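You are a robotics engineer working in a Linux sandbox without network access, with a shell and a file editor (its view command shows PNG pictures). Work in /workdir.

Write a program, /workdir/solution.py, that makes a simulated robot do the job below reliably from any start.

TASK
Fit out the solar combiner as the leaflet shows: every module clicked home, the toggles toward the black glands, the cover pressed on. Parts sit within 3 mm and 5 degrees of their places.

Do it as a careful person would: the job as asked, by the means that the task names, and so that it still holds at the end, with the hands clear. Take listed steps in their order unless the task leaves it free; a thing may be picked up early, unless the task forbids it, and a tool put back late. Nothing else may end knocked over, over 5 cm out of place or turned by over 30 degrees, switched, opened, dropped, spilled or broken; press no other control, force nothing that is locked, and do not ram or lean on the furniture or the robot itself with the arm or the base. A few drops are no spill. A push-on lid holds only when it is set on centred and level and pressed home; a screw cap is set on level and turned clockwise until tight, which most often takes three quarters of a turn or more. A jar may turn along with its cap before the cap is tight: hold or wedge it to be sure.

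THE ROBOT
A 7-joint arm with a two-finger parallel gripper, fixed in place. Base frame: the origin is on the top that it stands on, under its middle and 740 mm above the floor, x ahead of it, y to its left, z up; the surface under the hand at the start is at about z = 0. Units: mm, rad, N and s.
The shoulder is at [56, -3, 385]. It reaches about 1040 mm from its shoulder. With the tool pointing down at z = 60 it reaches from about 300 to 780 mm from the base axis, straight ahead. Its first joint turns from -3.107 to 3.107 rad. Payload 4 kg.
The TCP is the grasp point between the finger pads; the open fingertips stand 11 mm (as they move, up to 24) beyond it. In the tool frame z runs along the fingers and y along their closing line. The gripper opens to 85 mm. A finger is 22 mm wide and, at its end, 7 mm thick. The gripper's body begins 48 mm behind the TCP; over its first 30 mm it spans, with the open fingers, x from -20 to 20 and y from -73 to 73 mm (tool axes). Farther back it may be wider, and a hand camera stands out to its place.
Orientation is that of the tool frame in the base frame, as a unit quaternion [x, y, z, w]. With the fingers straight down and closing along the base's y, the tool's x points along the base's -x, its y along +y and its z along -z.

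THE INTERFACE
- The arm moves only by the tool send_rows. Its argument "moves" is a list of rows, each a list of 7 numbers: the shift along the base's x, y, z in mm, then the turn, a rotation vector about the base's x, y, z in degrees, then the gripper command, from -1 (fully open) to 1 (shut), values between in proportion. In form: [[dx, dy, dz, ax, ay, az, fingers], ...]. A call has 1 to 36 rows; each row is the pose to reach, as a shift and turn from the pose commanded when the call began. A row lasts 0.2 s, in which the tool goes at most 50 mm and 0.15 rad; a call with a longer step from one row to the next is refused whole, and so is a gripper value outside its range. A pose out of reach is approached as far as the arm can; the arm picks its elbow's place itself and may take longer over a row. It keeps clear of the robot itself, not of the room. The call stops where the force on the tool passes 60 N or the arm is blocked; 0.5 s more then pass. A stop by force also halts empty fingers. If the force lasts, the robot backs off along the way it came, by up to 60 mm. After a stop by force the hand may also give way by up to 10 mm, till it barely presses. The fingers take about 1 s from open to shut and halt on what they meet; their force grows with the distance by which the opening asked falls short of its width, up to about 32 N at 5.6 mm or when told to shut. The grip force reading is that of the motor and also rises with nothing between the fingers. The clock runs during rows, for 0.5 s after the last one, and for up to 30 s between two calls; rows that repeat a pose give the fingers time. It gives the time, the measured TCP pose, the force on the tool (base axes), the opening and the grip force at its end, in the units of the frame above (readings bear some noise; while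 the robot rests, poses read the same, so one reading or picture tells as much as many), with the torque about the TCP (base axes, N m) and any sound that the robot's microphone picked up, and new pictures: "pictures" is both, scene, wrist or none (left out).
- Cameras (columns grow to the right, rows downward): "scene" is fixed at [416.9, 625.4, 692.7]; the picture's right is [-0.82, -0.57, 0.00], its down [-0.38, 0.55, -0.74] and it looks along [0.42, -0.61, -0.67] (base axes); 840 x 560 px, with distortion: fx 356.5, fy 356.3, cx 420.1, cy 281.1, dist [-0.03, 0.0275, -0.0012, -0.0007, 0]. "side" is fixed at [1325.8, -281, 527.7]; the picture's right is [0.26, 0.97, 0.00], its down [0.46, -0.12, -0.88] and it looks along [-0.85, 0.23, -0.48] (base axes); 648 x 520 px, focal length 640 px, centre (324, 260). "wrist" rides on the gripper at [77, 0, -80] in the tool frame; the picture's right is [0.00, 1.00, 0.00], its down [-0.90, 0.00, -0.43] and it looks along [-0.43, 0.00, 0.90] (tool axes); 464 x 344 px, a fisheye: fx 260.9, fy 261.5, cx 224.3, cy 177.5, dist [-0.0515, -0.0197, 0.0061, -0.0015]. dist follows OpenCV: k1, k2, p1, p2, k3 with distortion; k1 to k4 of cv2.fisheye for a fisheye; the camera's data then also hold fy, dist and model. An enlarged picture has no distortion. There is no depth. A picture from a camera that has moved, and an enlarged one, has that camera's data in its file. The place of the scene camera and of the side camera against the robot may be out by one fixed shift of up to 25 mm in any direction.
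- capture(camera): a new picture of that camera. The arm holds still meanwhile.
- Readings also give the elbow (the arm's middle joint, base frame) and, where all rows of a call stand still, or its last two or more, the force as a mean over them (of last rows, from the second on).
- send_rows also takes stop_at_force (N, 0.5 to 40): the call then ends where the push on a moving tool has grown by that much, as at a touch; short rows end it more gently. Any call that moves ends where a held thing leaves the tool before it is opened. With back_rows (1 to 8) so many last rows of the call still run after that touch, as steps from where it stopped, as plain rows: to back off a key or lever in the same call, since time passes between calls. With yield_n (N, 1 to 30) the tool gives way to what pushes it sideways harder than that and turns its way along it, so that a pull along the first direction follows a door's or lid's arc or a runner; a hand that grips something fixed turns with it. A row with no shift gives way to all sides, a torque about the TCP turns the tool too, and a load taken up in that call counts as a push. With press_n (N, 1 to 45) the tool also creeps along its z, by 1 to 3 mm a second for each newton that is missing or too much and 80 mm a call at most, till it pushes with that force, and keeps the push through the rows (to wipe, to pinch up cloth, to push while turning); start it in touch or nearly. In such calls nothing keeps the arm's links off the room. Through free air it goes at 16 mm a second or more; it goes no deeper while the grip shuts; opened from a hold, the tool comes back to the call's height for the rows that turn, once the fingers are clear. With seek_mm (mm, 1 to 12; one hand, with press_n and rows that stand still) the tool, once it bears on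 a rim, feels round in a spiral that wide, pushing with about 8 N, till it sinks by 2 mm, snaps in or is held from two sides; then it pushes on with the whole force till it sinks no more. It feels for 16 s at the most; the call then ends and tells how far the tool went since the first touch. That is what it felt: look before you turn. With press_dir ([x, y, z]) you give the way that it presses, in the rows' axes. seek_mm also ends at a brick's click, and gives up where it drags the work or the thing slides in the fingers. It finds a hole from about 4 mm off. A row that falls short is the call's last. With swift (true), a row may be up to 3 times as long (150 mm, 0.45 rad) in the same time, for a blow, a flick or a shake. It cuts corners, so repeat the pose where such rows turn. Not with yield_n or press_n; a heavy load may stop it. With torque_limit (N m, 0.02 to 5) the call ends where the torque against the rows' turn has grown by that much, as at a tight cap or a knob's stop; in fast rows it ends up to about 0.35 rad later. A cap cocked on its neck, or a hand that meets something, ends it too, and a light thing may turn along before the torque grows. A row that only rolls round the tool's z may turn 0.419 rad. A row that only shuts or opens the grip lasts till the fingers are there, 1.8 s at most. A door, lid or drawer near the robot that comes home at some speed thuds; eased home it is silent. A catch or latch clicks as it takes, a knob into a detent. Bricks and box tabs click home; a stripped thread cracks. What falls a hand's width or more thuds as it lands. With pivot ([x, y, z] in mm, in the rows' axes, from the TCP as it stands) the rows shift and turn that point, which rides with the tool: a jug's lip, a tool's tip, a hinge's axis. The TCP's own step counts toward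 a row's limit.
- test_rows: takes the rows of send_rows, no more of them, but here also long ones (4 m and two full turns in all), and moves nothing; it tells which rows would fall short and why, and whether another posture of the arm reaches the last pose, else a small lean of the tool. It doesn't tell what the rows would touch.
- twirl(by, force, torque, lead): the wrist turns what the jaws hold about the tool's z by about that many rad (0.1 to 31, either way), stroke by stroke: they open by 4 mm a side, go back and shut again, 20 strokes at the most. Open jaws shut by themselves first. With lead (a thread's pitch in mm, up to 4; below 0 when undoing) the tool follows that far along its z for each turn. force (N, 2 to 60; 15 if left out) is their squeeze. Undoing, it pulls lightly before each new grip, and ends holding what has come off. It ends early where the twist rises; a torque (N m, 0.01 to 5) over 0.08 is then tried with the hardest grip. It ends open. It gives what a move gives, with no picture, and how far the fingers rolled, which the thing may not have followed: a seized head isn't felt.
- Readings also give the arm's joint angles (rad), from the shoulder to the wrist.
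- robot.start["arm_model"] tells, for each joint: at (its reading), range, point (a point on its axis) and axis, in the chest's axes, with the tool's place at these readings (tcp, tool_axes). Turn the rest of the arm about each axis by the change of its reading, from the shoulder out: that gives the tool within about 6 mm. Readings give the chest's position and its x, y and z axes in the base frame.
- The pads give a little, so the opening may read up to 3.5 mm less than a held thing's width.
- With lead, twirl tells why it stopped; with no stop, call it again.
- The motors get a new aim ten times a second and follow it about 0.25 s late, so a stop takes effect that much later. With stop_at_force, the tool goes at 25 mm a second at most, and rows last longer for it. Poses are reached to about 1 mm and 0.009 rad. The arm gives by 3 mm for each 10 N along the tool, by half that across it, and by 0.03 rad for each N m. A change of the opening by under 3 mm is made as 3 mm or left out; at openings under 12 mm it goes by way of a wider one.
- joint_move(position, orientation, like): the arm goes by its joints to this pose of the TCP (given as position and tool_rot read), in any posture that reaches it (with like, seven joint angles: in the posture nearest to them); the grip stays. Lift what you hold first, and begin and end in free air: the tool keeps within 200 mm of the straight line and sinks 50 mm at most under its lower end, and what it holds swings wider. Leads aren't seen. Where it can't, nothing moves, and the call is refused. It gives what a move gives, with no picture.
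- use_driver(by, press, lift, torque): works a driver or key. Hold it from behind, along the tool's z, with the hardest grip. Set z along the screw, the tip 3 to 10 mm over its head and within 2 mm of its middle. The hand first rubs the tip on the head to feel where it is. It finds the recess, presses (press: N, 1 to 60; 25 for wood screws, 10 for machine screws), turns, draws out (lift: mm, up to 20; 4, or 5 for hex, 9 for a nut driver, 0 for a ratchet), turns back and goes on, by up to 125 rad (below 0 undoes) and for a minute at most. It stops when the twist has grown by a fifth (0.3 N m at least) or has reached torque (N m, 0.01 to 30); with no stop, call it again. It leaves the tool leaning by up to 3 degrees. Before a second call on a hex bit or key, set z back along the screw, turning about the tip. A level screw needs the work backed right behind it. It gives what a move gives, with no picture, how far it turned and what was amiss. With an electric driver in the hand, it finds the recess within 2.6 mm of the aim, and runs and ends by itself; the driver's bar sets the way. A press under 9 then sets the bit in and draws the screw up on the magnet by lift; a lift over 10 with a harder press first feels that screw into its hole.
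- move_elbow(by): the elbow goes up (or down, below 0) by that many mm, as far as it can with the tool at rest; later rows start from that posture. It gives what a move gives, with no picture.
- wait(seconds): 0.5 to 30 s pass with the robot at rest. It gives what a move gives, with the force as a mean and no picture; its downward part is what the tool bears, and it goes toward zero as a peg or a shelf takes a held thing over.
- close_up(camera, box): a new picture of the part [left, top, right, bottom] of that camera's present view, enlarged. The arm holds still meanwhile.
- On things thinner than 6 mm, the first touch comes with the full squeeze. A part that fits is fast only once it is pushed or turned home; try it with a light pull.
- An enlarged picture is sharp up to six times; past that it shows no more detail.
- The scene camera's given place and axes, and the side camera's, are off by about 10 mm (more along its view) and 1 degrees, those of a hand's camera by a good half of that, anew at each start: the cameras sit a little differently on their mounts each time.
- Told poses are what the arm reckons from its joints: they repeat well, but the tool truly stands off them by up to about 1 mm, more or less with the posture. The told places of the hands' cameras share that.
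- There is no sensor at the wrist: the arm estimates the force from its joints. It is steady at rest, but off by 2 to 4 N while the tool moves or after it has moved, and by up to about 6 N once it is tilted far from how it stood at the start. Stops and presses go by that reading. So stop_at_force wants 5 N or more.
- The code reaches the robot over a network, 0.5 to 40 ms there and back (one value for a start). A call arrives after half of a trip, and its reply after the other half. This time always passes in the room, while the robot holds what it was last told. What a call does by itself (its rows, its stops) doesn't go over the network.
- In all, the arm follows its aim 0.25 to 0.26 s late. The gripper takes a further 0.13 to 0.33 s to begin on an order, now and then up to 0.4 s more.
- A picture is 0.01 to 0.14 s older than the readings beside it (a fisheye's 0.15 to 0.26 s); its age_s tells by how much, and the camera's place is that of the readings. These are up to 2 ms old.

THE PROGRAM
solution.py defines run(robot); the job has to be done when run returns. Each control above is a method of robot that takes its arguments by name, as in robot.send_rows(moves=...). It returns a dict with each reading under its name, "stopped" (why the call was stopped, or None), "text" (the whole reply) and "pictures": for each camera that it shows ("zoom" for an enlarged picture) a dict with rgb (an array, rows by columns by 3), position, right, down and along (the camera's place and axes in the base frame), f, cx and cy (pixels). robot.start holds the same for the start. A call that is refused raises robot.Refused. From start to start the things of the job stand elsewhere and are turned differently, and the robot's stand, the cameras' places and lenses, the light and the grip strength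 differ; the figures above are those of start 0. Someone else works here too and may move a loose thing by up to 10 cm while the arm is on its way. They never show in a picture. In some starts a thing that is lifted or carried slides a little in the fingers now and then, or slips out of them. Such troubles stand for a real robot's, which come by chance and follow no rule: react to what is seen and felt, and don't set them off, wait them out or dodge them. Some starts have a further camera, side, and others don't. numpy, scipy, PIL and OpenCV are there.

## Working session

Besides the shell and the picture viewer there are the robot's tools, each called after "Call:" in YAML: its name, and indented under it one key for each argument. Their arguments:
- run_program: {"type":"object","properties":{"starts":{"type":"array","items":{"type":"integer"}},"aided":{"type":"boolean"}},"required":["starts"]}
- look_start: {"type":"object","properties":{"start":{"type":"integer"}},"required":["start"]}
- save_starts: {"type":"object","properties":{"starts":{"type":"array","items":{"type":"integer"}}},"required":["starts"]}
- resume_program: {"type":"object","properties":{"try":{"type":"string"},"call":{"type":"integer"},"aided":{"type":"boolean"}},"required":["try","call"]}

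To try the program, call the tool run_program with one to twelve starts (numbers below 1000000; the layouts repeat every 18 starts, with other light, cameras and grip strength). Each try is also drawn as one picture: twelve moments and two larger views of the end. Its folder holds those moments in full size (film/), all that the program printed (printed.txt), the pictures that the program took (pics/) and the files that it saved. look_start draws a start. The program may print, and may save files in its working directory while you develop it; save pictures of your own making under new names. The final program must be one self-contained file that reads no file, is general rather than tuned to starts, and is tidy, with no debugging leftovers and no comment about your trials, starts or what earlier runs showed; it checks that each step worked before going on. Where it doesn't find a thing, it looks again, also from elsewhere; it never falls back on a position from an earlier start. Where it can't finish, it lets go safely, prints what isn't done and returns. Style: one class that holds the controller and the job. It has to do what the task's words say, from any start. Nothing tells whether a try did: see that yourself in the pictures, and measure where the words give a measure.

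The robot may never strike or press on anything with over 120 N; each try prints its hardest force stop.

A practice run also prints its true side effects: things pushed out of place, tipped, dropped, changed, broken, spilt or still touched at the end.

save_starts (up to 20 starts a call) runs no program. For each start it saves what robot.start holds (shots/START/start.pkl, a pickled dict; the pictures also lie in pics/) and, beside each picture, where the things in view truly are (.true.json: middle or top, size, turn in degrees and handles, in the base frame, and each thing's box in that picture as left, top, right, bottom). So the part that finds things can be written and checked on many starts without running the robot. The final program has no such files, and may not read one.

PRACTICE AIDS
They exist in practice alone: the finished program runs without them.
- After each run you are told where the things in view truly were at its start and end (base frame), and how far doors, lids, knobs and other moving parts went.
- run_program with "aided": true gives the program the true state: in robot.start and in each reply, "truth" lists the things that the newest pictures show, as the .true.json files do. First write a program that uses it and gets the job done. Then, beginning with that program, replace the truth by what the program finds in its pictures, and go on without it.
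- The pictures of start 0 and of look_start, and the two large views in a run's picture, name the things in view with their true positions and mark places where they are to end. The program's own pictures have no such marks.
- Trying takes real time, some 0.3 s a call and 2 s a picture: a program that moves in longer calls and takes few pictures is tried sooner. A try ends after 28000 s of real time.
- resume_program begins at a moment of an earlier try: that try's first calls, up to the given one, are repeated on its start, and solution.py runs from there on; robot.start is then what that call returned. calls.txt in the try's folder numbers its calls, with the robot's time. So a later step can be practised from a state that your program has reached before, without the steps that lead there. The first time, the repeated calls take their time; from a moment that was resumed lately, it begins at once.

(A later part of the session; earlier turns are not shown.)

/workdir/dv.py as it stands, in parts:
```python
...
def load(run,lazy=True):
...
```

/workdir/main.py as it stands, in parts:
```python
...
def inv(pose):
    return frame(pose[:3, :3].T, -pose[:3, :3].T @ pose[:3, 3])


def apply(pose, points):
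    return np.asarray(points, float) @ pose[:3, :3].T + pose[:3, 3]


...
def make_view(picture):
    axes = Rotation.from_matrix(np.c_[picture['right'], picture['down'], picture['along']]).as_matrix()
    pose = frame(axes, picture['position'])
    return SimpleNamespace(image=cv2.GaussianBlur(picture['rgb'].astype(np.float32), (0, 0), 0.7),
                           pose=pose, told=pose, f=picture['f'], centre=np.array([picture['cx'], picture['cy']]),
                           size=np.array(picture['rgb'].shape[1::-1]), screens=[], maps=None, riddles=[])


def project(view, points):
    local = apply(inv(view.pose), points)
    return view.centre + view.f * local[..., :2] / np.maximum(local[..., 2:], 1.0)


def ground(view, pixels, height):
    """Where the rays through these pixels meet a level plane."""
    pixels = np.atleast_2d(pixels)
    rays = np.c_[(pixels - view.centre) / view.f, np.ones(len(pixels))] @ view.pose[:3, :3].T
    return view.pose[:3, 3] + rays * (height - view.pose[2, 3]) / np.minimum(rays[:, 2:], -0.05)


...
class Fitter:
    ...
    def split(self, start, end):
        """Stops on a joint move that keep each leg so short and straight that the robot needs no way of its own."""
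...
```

Call:
run_program:
  starts: [506,507,508,509,510,511,512,513,514,515,516,517]

```text
start 506: the program ran to its end; ended at 1266 s after 799 calls; force stops 0; side effects: none; picture: runs/067_start506/film.png
truly, at the start (base frame, mm): string breaker middle [578.0, 314.0, 36.0], turned -134.0 degrees; string breaker middle [658.0, 317.0, 36.0], turned -129.0 degrees; string breaker middle [708.0, 381.0, 36.0], turned -162.0 degrees; string breaker middle [573.0, 416.0, 36.0], turned -127.0 degrees; main isolator middle [555.0, 131.0, 18.0], turned 100.0 degrees; surge base middle [564.0, 517.0, 18.0], turned -130.0 degrees; surge cartridge middle [400.0, 477.0, 9.0], turned 106.0 degrees; surge cartridge middle [303.0, 268.0, 9.0], turned 161.0 degrees; end stop middle [394.0, 361.0, 5.0], turned -48.0 degrees; clear cover middle [321.0, -30.0, 39.0], turned -150.0 degrees
truly, at the end (base frame, mm): string breaker middle [471.0, 252.0, 43.0], turned -135.0 degrees; string breaker middle [496.0, 277.0, 43.0], turned -135.0 degrees; string breaker middle [458.0, 239.0, 43.0], turned -135.0 degrees; string breaker middle [484.0, 265.0, 43.0], turned -135.0 degrees; main isolator middle [439.0, 220.0, 43.0], turned -135.0 degrees; surge base middle [414.0, 195.0, 30.0], turned -135.0 degrees; surge cartridge middle [407.0, 188.0, 51.0], turned -135.0 degrees; surge cartridge middle [420.0, 201.0, 50.0], turned -135.0 degrees; end stop middle [397.0, 178.0, 24.0], turned -135.0 degrees; clear cover middle [449.0, 230.0, 65.0], turned -135.0 degrees; leaflet middle [626.0, -89.0, 133.0], turned -142.0 degrees
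Trouble: something is in the way to the surge base.
Trouble: something is in the way to the surge base.
Trouble: the cartridge is not where it was.
All parts have clicked home and the cover is on.

start 507: the program ran to its end; ended at 1171 s after 744 calls; force stops 0; side effects: none; picture: runs/067_start507/film.png
truly, at the start (base frame, mm): string breaker middle [369.0, 50.0, 36.0], turned 49.0 degrees; string breaker middle [464.0, -43.0, 36.0], turned 27.0 degrees; string breaker middle [390.0, -99.0, 36.0], turned 31.0 degrees; string breaker middle [371.0, -150.0, 36.0], turned 54.0 degrees; main isolator middle [589.0, -23.0, 18.0], turned 149.0 degrees; surge base middle [260.0, 100.0, 18.0], turned 122.0 degrees; surge cartridge middle [325.0, 186.0, 9.0], turned -21.0 degrees; surge cartridge middle [774.0, 130.0, 9.0], turned -173.0 degrees; end stop middle [676.0, 264.0, 5.0], turned 147.0 degrees; clear cover middle [619.0, 386.0, 39.0], turned 56.0 degrees
truly, at the end (base frame, mm): string breaker middle [461.0, 115.0, 43.0], turned 45.0 degrees; string breaker middle [436.0, 89.0, 43.0], turned 45.0 degrees; string breaker middle [423.0, 76.0, 43.0], turned 45.0 degrees; string breaker middle [448.0, 102.0, 43.0], turned 45.0 degrees; main isolator middle [480.0, 134.0, 43.0], turned 45.0 degrees; surge base middle [506.0, 159.0, 30.0], turned -135.0 degrees; surge cartridge middle [499.0, 153.0, 51.0], turned 45.0 degrees; surge cartridge middle [511.0, 165.0, 51.0], turned 45.0 degrees; end stop middle [522.0, 175.0, 24.0], turned -135.0 degrees; clear cover middle [470.0, 124.0, 65.0], turned 45.0 degrees; leaflet middle [286.0, 381.0, 133.0], turned 46.0 degrees
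Trouble: the surge base is not where it was.
All parts have clicked home and the cover is on.

start 508: the program ran to its end; ended at 1151 s after 744 calls; force stops 0; side effects: none; picture: runs/067_start508/film.png
truly, at the start (base frame, mm): string breaker middle [671.0, -144.0, 36.0], turned 130.0 degrees; string breaker middle [627.0, -257.0, 36.0], turned 124.0 degrees; string breaker middle [734.0, -149.0, 36.0], turned 132.0 degrees; string breaker middle [738.0, -383.0, 36.0], turned 165.0 degrees; main isolator middle [547.0, -365.0, 18.0], turned 63.0 degrees; surge base middle [830.0, -234.0, 18.0], turned 12.0 degrees; surge cartridge middle [530.0, -19.0, 9.0], turned -103.0 degrees; surge cartridge middle [425.0, -264.0, 9.0], turned 162.0 degrees; end stop middle [440.0, 70.0, 5.0], turned 163.0 degrees; clear cover middle [285.0, -66.0, 39.0], turned 100.0 degrees; leaflet middle [243.0, -407.0, 133.0], turned 140.0 degrees
truly, at the end (base frame, mm): string breaker middle [547.0, -201.0, 43.0], turned 135.0 degrees; string breaker middle [535.0, -188.0, 43.0], turned 135.0 degrees; string breaker middle [560.0, -214.0, 43.0], turned 135.0 degrees; string breaker middle [522.0, -175.0, 43.0], turned 135.0 degrees; main isolator middle [503.0, -156.0, 43.0], turned 135.0 degrees; surge base middle [477.0, -131.0, 30.0], turned 135.0 degrees; surge cartridge middle [471.0, -125.0, 50.0], turned 135.0 degrees; surge cartridge middle [484.0, -138.0, 50.0], turned 135.0 degrees; end stop middle [461.0, -115.0, 24.0], turned 135.0 degrees; clear cover middle [513.0, -166.0, 65.0], turned 135.0 degrees; leaflet middle [243.0, -407.0, 133.0], turned 140.0 degrees
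Trouble: the fingers did not close on the isolator as they should.
Trouble: something is in the way to the isolator.
All parts have clicked home and the cover is on.

start 509: the program ran to its end; ended at 1279 s after 844 calls; force stops 0; side effects: none; picture: runs/067_start509/film.png
truly, at the start (base frame, mm): string breaker middle [640.0, -126.0, 36.0], turned 145.0 degrees; string breaker middle [638.0, -325.0, 36.0], turned 132.0 degrees; string breaker middle [695.0, -346.0, 36.0], turned 151.0 degrees; string breaker middle [713.0, -403.0, 36.0], turned 137.0 degrees; main isolator middle [527.0, -452.0, 18.0], turned -73.0 degrees; surge base middle [770.0, -506.0, 18.0], turned -96.0 degrees; surge cartridge middle [311.0, 80.0, 9.0], turned 11.0 degrees; surge cartridge middle [384.0, 3.0, 9.0], turned 40.0 degrees; end stop middle [554.0, 14.0, 5.0], turned -100.0 degrees; clear cover middle [257.0, -127.0, 39.0], turned 110.0 degrees; leaflet middle [297.0, -537.0, 133.0], turned 142.0 degrees
truly, at the end (base frame, mm): string breaker middle [525.0, -249.0, 43.0], turned 135.0 degrees; string breaker middle [512.0, -236.0, 43.0], turned 135.0 degrees; string breaker middle [499.0, -223.0, 43.0], turned 135.0 degrees; string breaker middle [486.0, -211.0, 43.0], turned 135.0 degrees; main isolator middle [467.0, -192.0, 43.0], turned 135.0 degrees; surge base middle [442.0, -166.0, 30.0], turned 135.0 degrees; surge cartridge middle [436.0, -160.0, 50.0], turned 135.0 degrees; surge cartridge middle [449.0, -173.0, 51.0], turned 135.0 degrees; end stop middle [426.0, -150.0, 24.0], turned 135.0 degrees; clear cover middle [477.0, -202.0, 65.0], turned 135.0 degrees; leaflet middle [297.0, -537.0, 133.0], turned 142.0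 degrees
Trouble: the cartridge is not where it was.
All parts have clicked home and the cover is on.

start 510: the program ran to its end; ended at 1233 s after 808 calls; force stops 0; side effects: none; picture: runs/067_start510/film.png
truly, at the start (base frame, mm): string breaker middle [321.0, 310.0, 36.0], turned 110.0 degrees; string breaker middle [196.0, 301.0, 36.0], turned 107.0 degrees; string breaker middle [263.0, 246.0, 36.0], turned 75.0 degrees; string breaker middle [246.0, 185.0, 36.0], turned 93.0 degrees; main isolator middle [-1.0, 471.0, 18.0], turned -71.0 degrees; surge base middle [103.0, 353.0, 18.0], turned -160.0 degrees; surge cartridge middle [362.0, 587.0, 9.0], turned -41.0 degrees; surge cartridge middle [363.0, 435.0, 9.0], turned 167.0 degrees; end stop middle [244.0, 780.0, 5.0], turned -15.0 degrees; clear cover middle [80.0, 744.0, 39.0], turned 56.0 degrees
truly, at the end (base frame, mm): string breaker middle [195.0, 439.0, 43.0], turned 90.0 degrees; string breaker middle [195.0, 421.0, 43.0], turned 90.0 degrees; string breaker middle [195.0, 403.0, 43.0], turned 90.0 degrees; string breaker middle [195.0, 457.0, 43.0], turned 90.0 degrees; main isolator middle [195.0, 484.0, 43.0], turned 90.0 degrees; surge base middle [195.0, 520.0, 30.0], turned 90.0 degrees; surge cartridge middle [195.0, 529.0, 51.0], turned -90.0 degrees; surge cartridge middle [195.0, 511.0, 51.0], turned -90.0 degrees; end stop middle [195.0, 543.0, 24.0], turned -90.0 degrees; clear cover middle [195.0, 470.0, 65.0], turned 90.0 degrees; leaflet middle [-198.0, 471.0, 133.0], turned 90.0 degrees
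Trouble: the cover has moved in the fingers.
All parts have clicked home and the cover is on.

start 511: the program ran to its end; ended at 1550 s after 1001 calls; force stops 0; side effects: none; picture: runs/067_start511/film.png
truly, at the start (base frame, mm): string breaker middle [720.0, -26.0, 36.0], turned 145.0 degrees; string breaker middle [740.0, -103.0, 36.0], turned 162.0 degrees; string breaker middle [860.0, -171.0, 36.0], turned 98.0 degrees; string breaker middle [908.0, -251.0, 36.0], turned 103.0 degrees; main isolator middle [720.0, -300.0, 18.0], turned 33.0 degrees; surge base middle [655.0, -415.0, 18.0], turned -86.0 degrees; surge cartridge middle [434.0, 148.0, 9.0], turned -24.0 degrees; surge cartridge middle [520.0, 214.0, 9.0], turned 31.0 degrees; end stop middle [642.0, 122.0, 5.0], turned 137.0 degrees; clear cover middle [347.0, 63.0, 39.0], turned 132.0 degrees; leaflet middle [316.0, -271.0, 133.0], turned 150.0 degrees
truly, at the end (base frame, mm): string breaker middle [631.0, -143.0, 43.0], turned 135.0 degrees; string breaker middle [618.0, -130.0, 43.0], turned 135.0 degrees; string breaker middle [593.0, -105.0, 43.0], turned 135.0 degrees; string breaker middle [605.0, -117.0, 43.0], turned 135.0 degrees; main isolator middle [573.0, -85.0, 43.0], turned 135.0 degrees; surge base middle [548.0, -60.0, 30.0], turned 135.0 degrees; surge cartridge middle [554.0, -66.0, 51.0], turned -45.0 degrees; surge cartridge middle [542.0, -54.0, 51.0], turned 135.0 degrees; end stop middle [532.0, -44.0, 24.0], turned 135.0 degrees; clear cover middle [583.0, -95.0, 65.0], turned 135.0 degrees; leaflet middle [316.0, -271.0, 133.0], turned 150.0 degrees
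Trouble: the arm did not get there (the held thing left the tool; the commanded pose is now the measured one).
Trouble: the hand did not get through (stopped in row 2: the held thing left the tool; the commanded pose is now the measured one).
Trouble: the breaker has moved in the fingers.
Trouble: the breaker has moved in the fingers.
Trouble: the arm did not get there (the held thing left the tool; the commanded pose is now the measured one).
Trouble: the hand did not get through (stopped in row 2: the held thing left the tool; the commanded pose is now the measured one).
Trouble: the arm did not get there (the held thing left the tool; the commanded pose is now the measured one).
Trouble: the hand did not get through (stopped in row 1: the held thing left the tool; the commanded pose is now the measured one).
All parts have clicked home and the cover is on.

start 512: the program ran to its end; ended at 1379 s after 919 calls; force stops 0; side effects: none; picture: runs/067_start512/film.png
truly, at the start (base frame, mm): string breaker middle [655.0, -186.0, 36.0], turned 126.0 degrees; string breaker middle [587.0, -275.0, 36.0], turned 171.0 degrees; string breaker middle [689.0, -242.0, 36.0], turned 141.0 degrees; string breaker middle [793.0, -257.0, 36.0], turned 131.0 degrees; main isolator middle [804.0, -377.0, 18.0], turned 135.0 degrees; surge base middle [549.0, -373.0, 18.0], turned 133.0 degrees; surge cartridge middle [398.0, 17.0, 9.0], turned 37.0 degrees; surge cartridge middle [413.0, -281.0, 9.0], turned -7.0 degrees; end stop middle [283.0, 181.0, 5.0], turned -65.0 degrees; clear cover middle [293.0, -148.0, 39.0], turned 128.0 degrees; leaflet middle [168.0, -369.0, 133.0], turned 136.0 degrees
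truly, at the end (base frame, mm): string breaker middle [525.0, -178.0, 43.0], turned 135.0 degrees; string breaker middle [512.0, -165.0, 43.0], turned 135.0 degrees; string breaker middle [499.0, -153.0, 43.0], turned 135.0 degrees; string breaker middle [487.0, -140.0, 43.0], turned 135.0 degrees; main isolator middle [467.0, -121.0, 43.0], turned 135.0 degrees; surge base middle [442.0, -95.0, 30.0], turned -45.0 degrees; surge cartridge middle [435.0, -89.0, 51.0], turned 135.0 degrees; surge cartridge middle [448.0, -101.0, 51.0], turned 135.0 degrees; end stop middle [426.0, -79.0, 24.0], turned -45.0 degrees; clear cover middle [477.0, -131.0, 65.0], turned 135.0 degrees; leaflet middle [168.0, -369.0, 133.0], turned 136.0 degrees
Trouble: the hand did not get through (stopped in row 2: the held thing left the tool; the commanded pose is now the measured one).
Trouble: the hand did not get through (stopped in row 3: the held thing left the tool; the commanded pose is now the measured one).
Trouble: the surge base did not get down to the table.
Trouble: the surge base is not where it was.
Trouble: the end stop has moved in the fingers.
All parts have clicked home and the cover is on.

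start 513: the program ran to its end; ended at 3388 s after 2094 calls; force stops 0; side effects: none; picture: runs/067_start513/film.png
truly, at the start (base frame, mm): string breaker middle [617.0, 214.0, 36.0], turned -159.0 degrees; string breaker middle [671.0, 216.0, 36.0], turned -176.0 degrees; string breaker middle [760.0, 165.0, 36.0], turned 157.0 degrees; string breaker middle [825.0, 355.0, 36.0], turned -152.0 degrees; main isolator middle [872.0, 126.0, 18.0], turned -51.0 degrees; surge base middle [699.0, 396.0, 18.0], turned 75.0 degrees; surge cartridge middle [283.0, 364.0, 9.0], turned 137.0 degrees; surge cartridge middle [593.0, 388.0, 9.0], turned -5.0 degrees; end stop middle [508.0, 413.0, 5.0], turned 89.0 degrees; clear cover middle [261.0, 174.0, 39.0], turned -174.0 degrees; leaflet middle [505.0, -83.0, 133.0], turned 172.0 degrees
truly, at the end (base frame, mm): string breaker middle [547.0, 245.0, 43.0], turned 180.0 degrees; string breaker middle [511.0, 245.0, 43.0], turned 180.0 degrees; string breaker middle [529.0, 245.0, 43.0], turned 180.0 degrees; string breaker middle [493.0, 245.0, 43.0], turned 180.0 degrees; main isolator middle [466.0, 245.0, 43.0], turned -180.0 degrees; surge base middle [430.0, 245.0, 30.0], turned -180.0 degrees; surge cartridge middle [421.0, 245.0, 51.0], turned -180.0 degrees; surge cartridge middle [438.0, 245.0, 51.0], turned -180.0 degrees; end stop middle [531.0, 8.0, 22.0], turned 82.0 degrees; clear cover middle [261.0, 174.0, 39.0], turned -174.0 degrees; leaflet middle [505.0, -83.0, 133.0], turned 172.0 degrees
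Trouble: the arm did not get there (the held thing left the tool; the commanded pose is now the measured one).
Trouble: the cartridge has moved in the fingers.
Trouble: the cartridge has moved in the fingers.
Trouble: the arm did not get there (the held thing left the tool; the commanded pose is now the measured one).
Trouble: the end stop was not found.
Trouble: the end stop was not found.
Not fitted: end stop, cover.

start 514: the program ran to its end; ended at 1130 s after 738 calls; force stops 0; side effects: none; picture: runs/067_start514/film.png
truly, at the start (base frame, mm): string breaker middle [477.0, 34.0, 36.0], turned 77.0 degrees; string breaker middle [355.0, 57.0, 36.0], turned 46.0 degrees; string breaker middle [438.0, -51.0, 36.0], turned 15.0 degrees; string breaker middle [207.0, -20.0, 36.0], turned 70.0 degrees; main isolator middle [311.0, 251.0, 18.0], turned 11.0 degrees; surge base middle [154.0, 184.0, 18.0], turned 53.0 degrees; surge cartridge middle [603.0, 158.0, 9.0], turned 175.0 degrees; surge cartridge middle [403.0, 325.0, 9.0], turned -114.0 degrees; end stop middle [676.0, 266.0, 5.0], turned -32.0 degrees; clear cover middle [617.0, 446.0, 39.0], turned 48.0 degrees; leaflet middle [267.0, 474.0, 133.0], turned 45.0 degrees
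truly, at the end (base frame, mm): string breaker middle [436.0, 160.0, 43.0], turned 45.0 degrees; string breaker middle [448.0, 173.0, 43.0], turned 45.0 degrees; string breaker middle [423.0, 147.0, 43.0], turned 45.0 degrees; string breaker middle [461.0, 185.0, 43.0], turned 45.0 degrees; main isolator middle [480.0, 204.0, 43.0], turned 45.0 degrees; surge base middle [506.0, 230.0, 30.0], turned -135.0 degrees; surge cartridge middle [499.0, 223.0, 51.0], turned 45.0 degrees; surge cartridge middle [511.0, 236.0, 51.0], turned -135.0 degrees; end stop middle [522.0, 246.0, 24.0], turned -135.0 degrees; clear cover middle [470.0, 194.0, 65.0], turned 45.0 degrees; leaflet middle [267.0, 474.0, 133.0], turned 45.0 degrees
Trouble: the surge base is not where it was.
All parts have clicked home and the cover is on.

start 515: the program ran to its end; ended at 1423 s after 925 calls; force stops 0; side effects: none; picture: runs/067_start515/film.png
truly, at the start (base frame, mm): string breaker middle [640.0, 45.0, 36.0], turned 158.0 degrees; string breaker middle [697.0, 11.0, 36.0], turned 174.0 degrees; string breaker middle [774.0, -119.0, 36.0], turned 179.0 degrees; string breaker middle [835.0, -23.0, 36.0], turned -168.0 degrees; main isolator middle [693.0, -233.0, 18.0], turned -18.0 degrees; surge base middle [671.0, -122.0, 18.0], turned 123.0 degrees; surge cartridge middle [187.0, -202.0, 9.0], turned 127.0 degrees; surge cartridge middle [255.0, 22.0, 9.0], turned -81.0 degrees; end stop middle [273.0, -96.0, 5.0], turned 22.0 degrees; clear cover middle [341.0, -220.0, 39.0], turned 5.0 degrees; leaflet middle [491.0, -411.0, 133.0], turned -179.0 degrees
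truly, at the end (base frame, mm): string breaker middle [547.0, -55.0, 43.0], turned -180.0 degrees; string breaker middle [529.0, -55.0, 43.0], turned 180.0 degrees; string breaker middle [511.0, -55.0, 43.0], turned 180.0 degrees; string breaker middle [493.0, -55.0, 43.0], turned -180.0 degrees; main isolator middle [466.0, -55.0, 43.0], turned 180.0 degrees; surge base middle [430.0, -55.0, 30.0], turned 180.0 degrees; surge cartridge middle [422.0, -55.0, 50.0], turned -180.0 degrees; surge cartridge middle [439.0, -55.0, 51.0], turned 180.0 degrees; end stop middle [407.0, -55.0, 24.0], turned 180.0 degrees; clear cover middle [480.0, -55.0, 65.0], turned 0.0 degrees; leaflet middle [491.0, -411.0, 133.0], turned -179.0 degrees
Trouble: the hand did not get through (stopped in row 1: the held thing left the tool; the commanded pose is now the measured one).
Trouble: the arm did not get there (the held thing left the tool; the commanded pose is now the measured one).
Trouble: the arm did not get there (the held thing left the tool; the commanded pose is now the measured one).
Trouble: the hand did not get through (stopped in row 2: the held thing left the tool; the commanded pose is now the measured one).
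Trouble: the hand did not get through (stopped in row 3: the held thing left the tool; the commanded pose is now the measured one).
All parts have clicked home and the cover is on.

start 516: the program ran to its end; ended at 1365 s after 829 calls; force stops 0; side effects: none; picture: runs/067_start516/film.png
truly, at the start (base frame, mm): string breaker middle [624.0, 368.0, 36.0], turned -178.0 degrees; string breaker middle [700.0, 293.0, 36.0], turned -164.0 degrees; string breaker middle [679.0, 466.0, 36.0], turned -179.0 degrees; string breaker middle [803.0, 455.0, 36.0], turned -163.0 degrees; main isolator middle [548.0, 216.0, 18.0], turned 78.0 degrees; surge base middle [796.0, 307.0, 18.0], turned -19.0 degrees; surge cartridge middle [495.0, 495.0, 9.0], turned 99.0 degrees; surge cartridge middle [605.0, 456.0, 9.0], turned 98.0 degrees; end stop middle [359.0, 202.0, 5.0], turned -174.0 degrees; clear cover middle [187.0, 347.0, 39.0], turned -157.0 degrees; leaflet middle [463.0, -5.0, 133.0], turned 172.0 degrees
truly, at the end (base frame, mm): string breaker middle [547.0, 345.0, 43.0], turned 180.0 degrees; string breaker middle [529.0, 345.0, 43.0], turned 180.0 degrees; string breaker middle [493.0, 345.0, 43.0], turned -180.0 degrees; string breaker middle [511.0, 345.0, 43.0], turned 180.0 degrees; main isolator middle [466.0, 345.0, 43.0], turned -180.0 degrees; surge base middle [430.0, 345.0, 30.0], turned 0.0 degrees; surge cartridge middle [421.0, 345.0, 51.0], turned 0.0 degrees; surge cartridge middle [439.0, 345.0, 51.0], turned 180.0 degrees; end stop middle [407.0, 345.0, 24.0], turned 180.0 degrees; clear cover middle [480.0, 345.0, 65.0], turned 180.0 degrees; leaflet middle [463.0, -5.0, 133.0], turned 172.0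 degrees
Trouble: the cartridge is not where it was.
Trouble: the arm did not get there (the held thing left the tool; the commanded pose is now the measured one).
Trouble: the cartridge has moved in the fingers.
All parts have clicked home and the cover is on.

start 517: the program ran to its end; ended at 1125 s after 705 calls; force stops 0; side effects: none; picture: runs/067_start517/film.png
truly, at the start (base frame, mm): string breaker middle [635.0, 31.0, 36.0], turned 118.0 degrees; string breaker middle [735.0, -17.0, 36.0], turned 153.0 degrees; string breaker middle [672.0, -118.0, 36.0], turned 155.0 degrees; string breaker middle [712.0, -283.0, 36.0], turned 126.0 degrees; main isolator middle [542.0, -269.0, 18.0], turned 6.0 degrees; surge base middle [811.0, -142.0, 18.0], turned 125.0 degrees; surge cartridge middle [374.0, 136.0, 9.0], turned -36.0 degrees; surge cartridge middle [431.0, 258.0, 9.0], turned -93.0 degrees; end stop middle [342.0, 206.0, 5.0], turned 59.0 degrees; clear cover middle [391.0, -140.0, 39.0], turned -42.0 degrees; leaflet middle [301.0, -321.0, 133.0], turned 134.0 degrees
truly, at the end (base frame, mm): string breaker middle [547.0, -59.0, 43.0], turned 135.0 degrees; string breaker middle [560.0, -72.0, 43.0], turned 135.0 degrees; string breaker middle [522.0, -34.0, 43.0], turned 135.0 degrees; string breaker middle [535.0, -47.0, 43.0], turned 135.0 degrees; main isolator middle [503.0, -15.0, 43.0], turned 135.0 degrees; surge base middle [477.0, 11.0, 30.0], turned 135.0 degrees; surge cartridge middle [471.0, 17.0, 51.0], turned 135.0 degrees; surge cartridge middle [484.0, 4.0, 51.0], turned 135.0 degrees; end stop middle [461.0, 27.0, 24.0], turned 135.0 degrees; clear cover middle [513.0, -25.0, 65.0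], turned -45.0 degrees; leaflet middle [301.0, -321.0, 133.0], turned 134.0 degrees
Trouble: the end stop has moved in the fingers.
All parts have clicked home and the cover is on.
```

View /workdir/runs/067_start513/film.png

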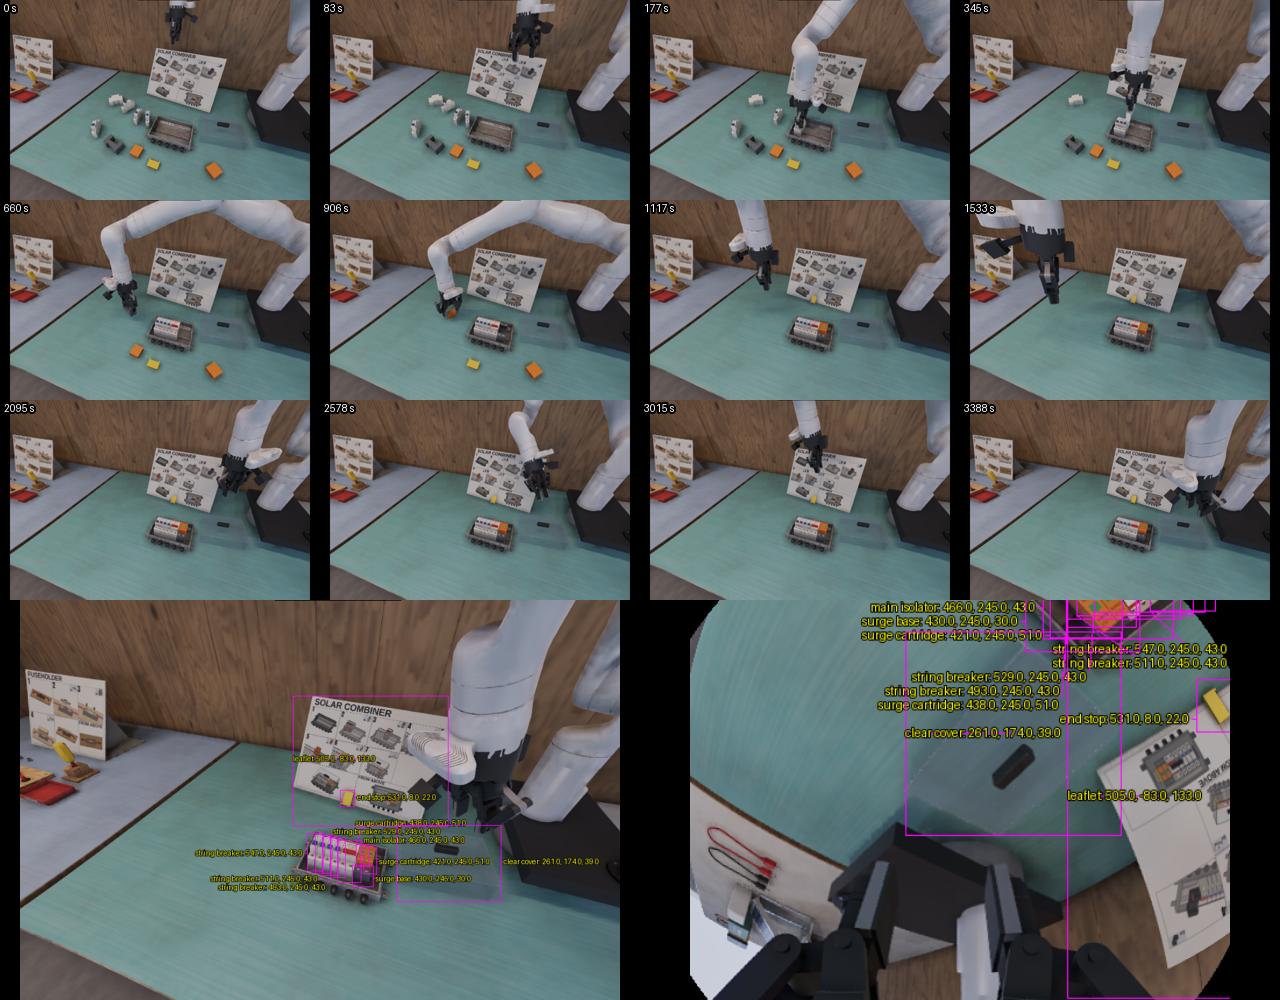

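```bash
cd /workdir && python3 - <<'EOF'
import glob,json,cv2,numpy as np
import main as M
fs=sorted(glob.glob('/workdir/runs/067_start513/pics/*zoom*.png'),key=lambda f:int(f.split('/')[-1].split('_')[0]))
print(len(fs),fs[-1])
P=np.array([531,8,22.]); ims=[]
for f in fs:
    n=int(f.split('/')[-1].split('_')[0])
    if n<640: continue
    j=json.load(open(f[:-3]+'json')); im=cv2.imread(f); j['rgb']=im[...,::-1]; v=M.make_view(j)
    px=M.project(v,P)
    if (px>20).all() and (px<v.size-20).all() and M.apply(M.inv(v.pose),P)[2]>50:
        im=im.copy(); cv2.circle(im,tuple(px.astype(int)),40,(0,0,255),2)
        im=cv2.resize(im,(220,220),interpolation=cv2.INTER_AREA); cv2.putText(im,str(n),(2,14),0,0.5,(0,255,255),1); ims.append(im)
print(len(ims)); ims=ims[:28]
while len(ims)%7: ims.append(np.zeros_like(ims[0]))
cv2.imwrite('/workdir/v/a.png',np.vstack([np.hstack(ims[i:i+7]) for i in range(0,len(ims),7)]))
EOF
```

```text
499 /workdir/runs/067_start513/pics/2169_zoom.png
68
```

View /workdir/v/a.png

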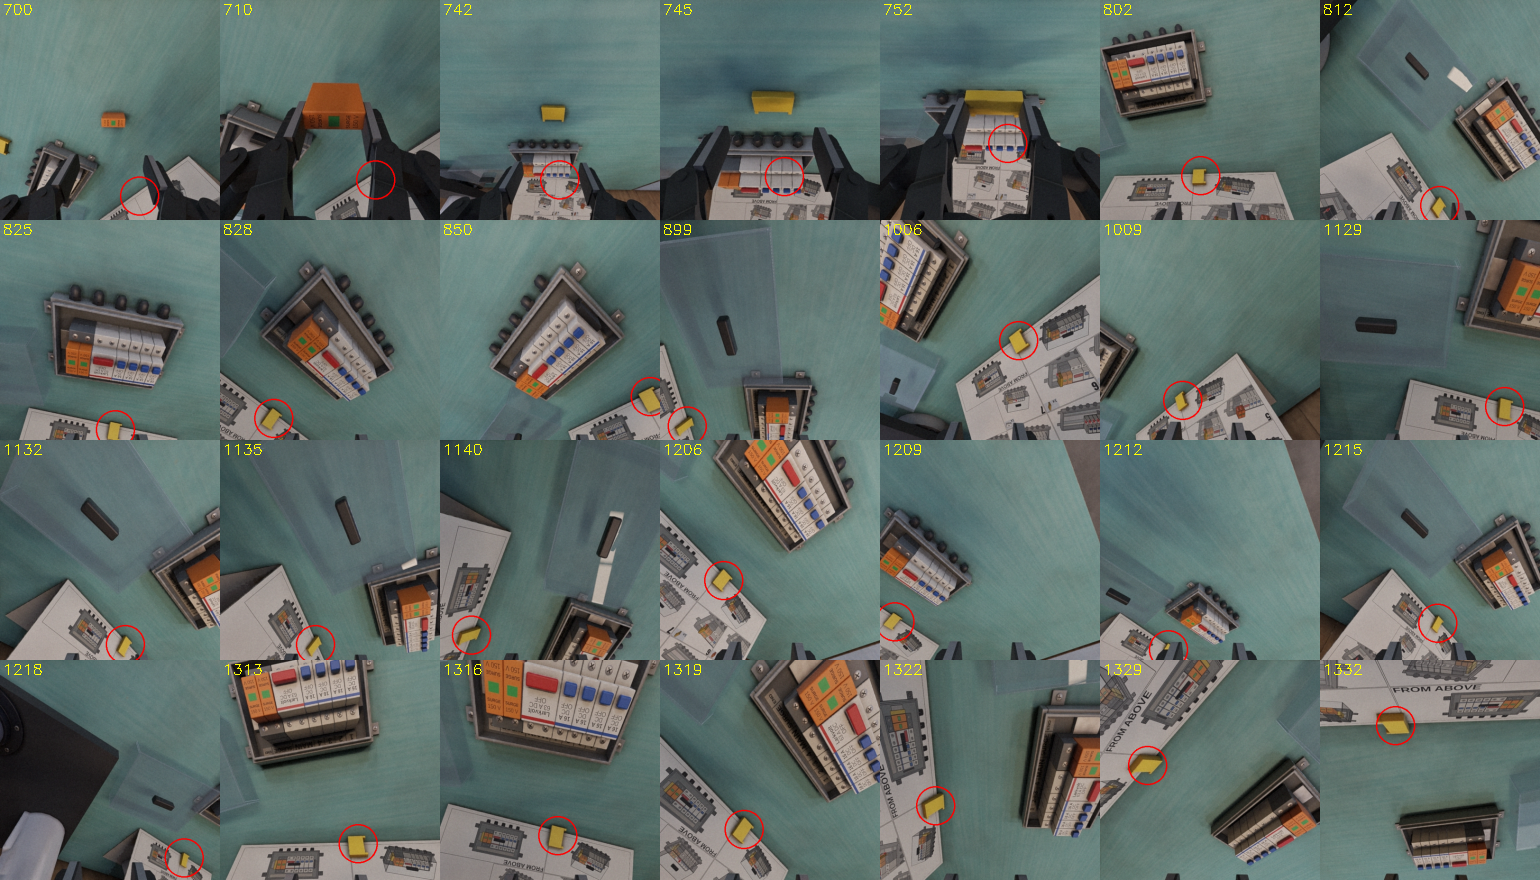

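```bash
cd /workdir && cp main.py main_v8.py && cp -r src src_v8 && sed -n 90,140p dev1.py | cut -c1-260; cat lay.py | cut -c1-200 | head -30; python3 - <<'EOF'
import glob,json
seen=set()
for f in sorted(glob.glob('/workdir/shots/*/pics/*scene.true.json')+glob.glob('/workdir/shots/*/pics/*side.true.json')):
    d=json.load(open(f)); d=d if isinstance(d,list) else d.get('things',d)
    for t in d:
        if 'leaflet' in t['name']:
            k=str(t['size'])+str(t.get('tilt'))+str(t['centre'][2])
            if k not in seen: seen.add(k); print(f,t)
EOF
sed -n '/^def colour_rating/,/^def thickest/p' main.py
```

```text
            d.fit_out()
        except Exception as e: traceback.print_exc(file=f); end=repr(e)
    d.flush()
    o=open('out.txt').read()
    print(end,'seated',len(d.seated),'picks',o.count('PICK'),'troubles',o.count('Trouble:'),'cpu',round(time.process_time()),'wall',round(time.time()-t0))
def resumed(robot,run,n):
    """a Dev with the state that an earlier try had at call n"""
    from dv import load; L=load(run,False); v=[v for v in L['views'] if v.n<=n][-1]
    st=L['start']
    t=Tap(robot); d=Dev(SimpleNamespace(start=st)); d.robot=t; d.start0=st; t.n=n; d.views=[]
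    d.reading=robot.start if 'tool_rot' in robot.start else t.wait(seconds=0.5); d.aim=d.tool
    d.box,d.fixed,d.leaflet,d.area,d.mount=L['box'],L['fixed'],L['leaflet'],L['area'],L['mount']
    d.loose=[Part(*k) for k in v.known]; [setattr(p,'inspected',p.astray) for p in d.loose]; d.seats=[Part(k,d.box@p) for k,p in SEATS]; d.seated=[x for x in d.seats if any(near(x.pose,k[1],1,1) for k in v.seated)]
    if v.held:
        d.held=Part(*v.held); w=min((z[2] for z in ZONES[d.held.kind]),key=lambda w:abs(w-d.reading['opening']))
        d.grip=SimpleNamespace(pose=inv(d.held.pose),width=w); d.width=w-SQUEEZE
    else: d.width=min(85,d.reading['opening'])
    return d
def truth(d,name=''):
    r=d.robot.send_rows(moves=[[0,0,0,0,0,0,1-2*d.width/85]],pictures='both')
    print('  truth',[(t['name'][-7:],r1(apply(inv(d.box),t['centre'])).tolist(),t['tilt']) for t in r['truth'] if name in t['name'] and abs(apply(inv(d.box),t['centre'])[1])<40])
import glob,json,pickle
from main import *
NAME={'string breaker':'breaker','main isolator':'isolator','surge base':'surge base','surge cartridge':'cartridge','end stop':'end stop','clear cover':'cover'}
def pose_of(t,flip=0):
    k=NAME[t['name']]
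    if t['tilt']<45: return resting(k,'upright',t['yaw'],t['centre'])
    return resting(k,'left',t['yaw']+180+flip,t['centre'])
def layout(k):
    T=[]
    for f in sorted(glob.glob(f'/workdir/shots/{k}/pics/*.true.json'))+sorted(glob.glob(f'/workdir/shots/{k+18}/pics/*.true.json')):
        j=json.load(open(f)); j=j if isinstance(j,list) else j['things']
        for t in j:
            if not any(u['name']==t['name'] and np.linalg.norm(np.subtract(u['centre'],t['centre']))<20 for u in T): T.append(t)
    return T
/workdir/shots/0/pics/000_scene.true.json {'name': 'leaflet', 'centre': [315.0, -278.0, 133.0], 'size': [420.0, 193.0, 265.0], 'yaw': 127.0, 'tilt': 0, 'foot_top_z': [0.0, 265.0], 'box': [575, 173, 782, 363]}
def colour_rating(view, kind, pose, others, lenient):
    """A factor for how well a part's colours show where they should, and whether its toggle or window does."""
    points, normals, colours = skin(kind)
    area = (normals * unit(apply(inv(pose), view.pose[:3, 3]) - points)).sum(1)
    shown = area > 0.22 * np.linalg.norm(normals, axis=1)
    shown[shown] = unscreened(view, apply(pose, points[shown]), [(opaque(kind), pose), *others])
    column, row = np.rint(project(view, apply(pose, points))).astype(int).T

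    def share(name, where):
        return np.average(colour_maps(view)[name][row[where], column[where]], weights=area[where])

    grain = np.linalg.norm(apply(pose, middle(kind)) - view.pose[:3, 3]) / view.f
    factor, marked = 1.0, False
    for colour in set(colours) - {'glass'}:
        own = shown & (colours == colour)
        if colour in MARKS:
            if area[own].sum() > 22 * max(1, grain ** 2):
                marked = bool(share(colour, own) > 0.25)
                factor *= 1.15 if marked else 0.8 * lenient
        elif area[own].sum() < 120:
            factor = 0
        elif colour == 'handle':
            around = shown & ~own & (abs(points - (0, 0, 63)) < (38, 20, 1)).all(1)
            contrast = share('dark', own) - (0 if lenient or not around.any() else share('dark', around))
            factor *= 1.25 * ramp(contrast, 0.3, 0.65)
        else:
            hue = share(MAP_OF.get(colour, colour) if lenient else colour, own)
            factor *= ramp(1 - share('table', own), 0.3, 0.7) * (0.75 + 0.25 * ramp(hue, 0.1, 0.6))
    return float(factor), marked


def thickest(view, patch):
```

```bash
cd /workdir && python3 - <<'EOF'
import glob,json,cv2,numpy as np
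import main as M
for n in (752,):
    pass
fs=sorted(glob.glob('/workdir/runs/067_start513/pics/*zoom*.png'),key=lambda f:int(f.split('/')[-1].split('_')[0]))
for f in fs:
    n=int(f.split('/')[-1].split('_')[0])
    if 740<n<775:
        j=json.load(open(f[:-3]+'json')); im=cv2.imread(f); j['rgb']=im[...,::-1]; v=M.make_view(j)
        print(n,M.ground(v,v.size/2,20).round(),v.pose[:3,3].round())
print(j.keys())
ims=[cv2.resize(cv2.imread(f'/workdir/runs/067_start513/pics/{n}_zoom.png'),(640,640)) for n in ('1332','1329')]
cv2.imwrite('v/a.png',np.hstack(ims))
EOF
awk '$2>1040 && $2<1120' runs/067_start513/calls.txt | tr '\n' ';'
```

```text
742 [[500. 429.  20.]] [509. 525. 175.]
745 [[501. 413.  20.]] [510. 543. 106.]
752 [[488. 277.  20.]] [509. 525. 130.]
763 [[710. 226.  20.]] [682. 242. 350.]
768 [[683. 276.  20.]] [696. 328. 338.]
771 [[651. 262.  20.]] [554. 350. 305.]
774 [[646. 239.  20.]] [515. 243. 304.]
dict_keys(['position', 'right', 'down', 'along', 'f', 'cx', 'cy', 'age_s', 'rgb'])
660 1042.1 s send_rows;661 1043.2 s wait;662 1043.2 s close_up;663 1044.9 s send_rows;664 1045.9 s send_rows;665 1047.6 s send_rows;666 1048.8 s send_rows;667 1049.9 s send_rows;668 1051.0 s send_rows;669 1052.2 s send_rows;670 1053.3 s send_rows;671 1054.5 s send_rows;672 1055.4 s send_rows;673 1056.5 s send_rows;674 1059.1 s send_rows;675 1060.1 s wait;676 1060.1 s close_up;677 1063.1 s send_rows;678 1064.8 s joint_move;679 1065.9 s wait;680 1065.9 s close_up;681 1068.8 s joint_move;682 1071.3 s joint_move;683 1072.4 s send_rows;684 1073.5 s wait;685 1073.5 s close_up;686 1083.9 s send_rows;687 1084.9 s wait;688 1085.0 s close_up;689 1085.9 s send_rows;690 1088.3 s send_rows;691 1089.8 s send_rows;692 1092.6 s send_rows;693 1093.9 s send_rows;694 1094.9 s wait;695 1094.9 s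 close_up;696 1096.2 s joint_move;697 1099.0 s joint_move;698 1101.7 s joint_move;699 1104.5 s joint_move;700 1106.1 s joint_move;701 1107.4 s send_rows;702 1108.4 s send_rows;703 1109.3 s send_rows;704 1112.3 s joint_move;705 1113.3 s wait;706 1113.3 s close_up;707 1117.4 s joint_move;
```

View /workdir/v/a.png

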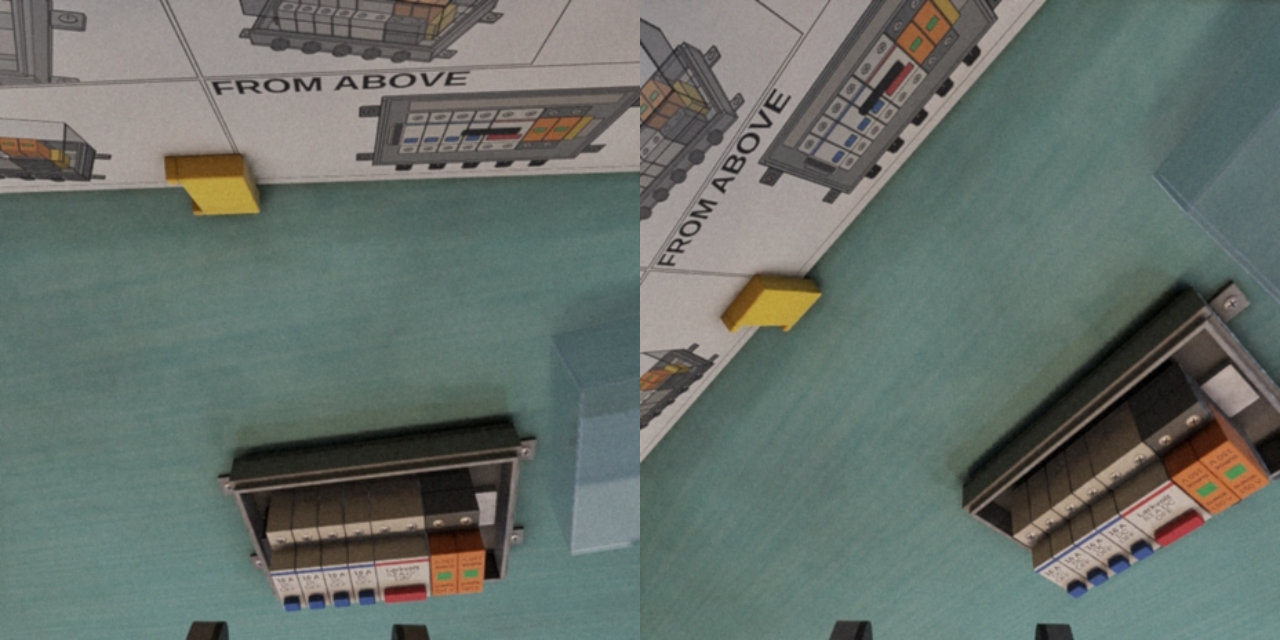

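```bash
cd /workdir; cmp solution.py main_v8.py && echo same; wc -l solution.py src/*.py; ls runs | tail -5
```

```text
same
  1881 solution.py
   302 src/p1.py
   638 src/p2.py
   208 src/p3.py
   341 src/p4.py
   392 src/p5.py
  3762 total
067_start513
067_start514
067_start515
067_start516
067_start517
```

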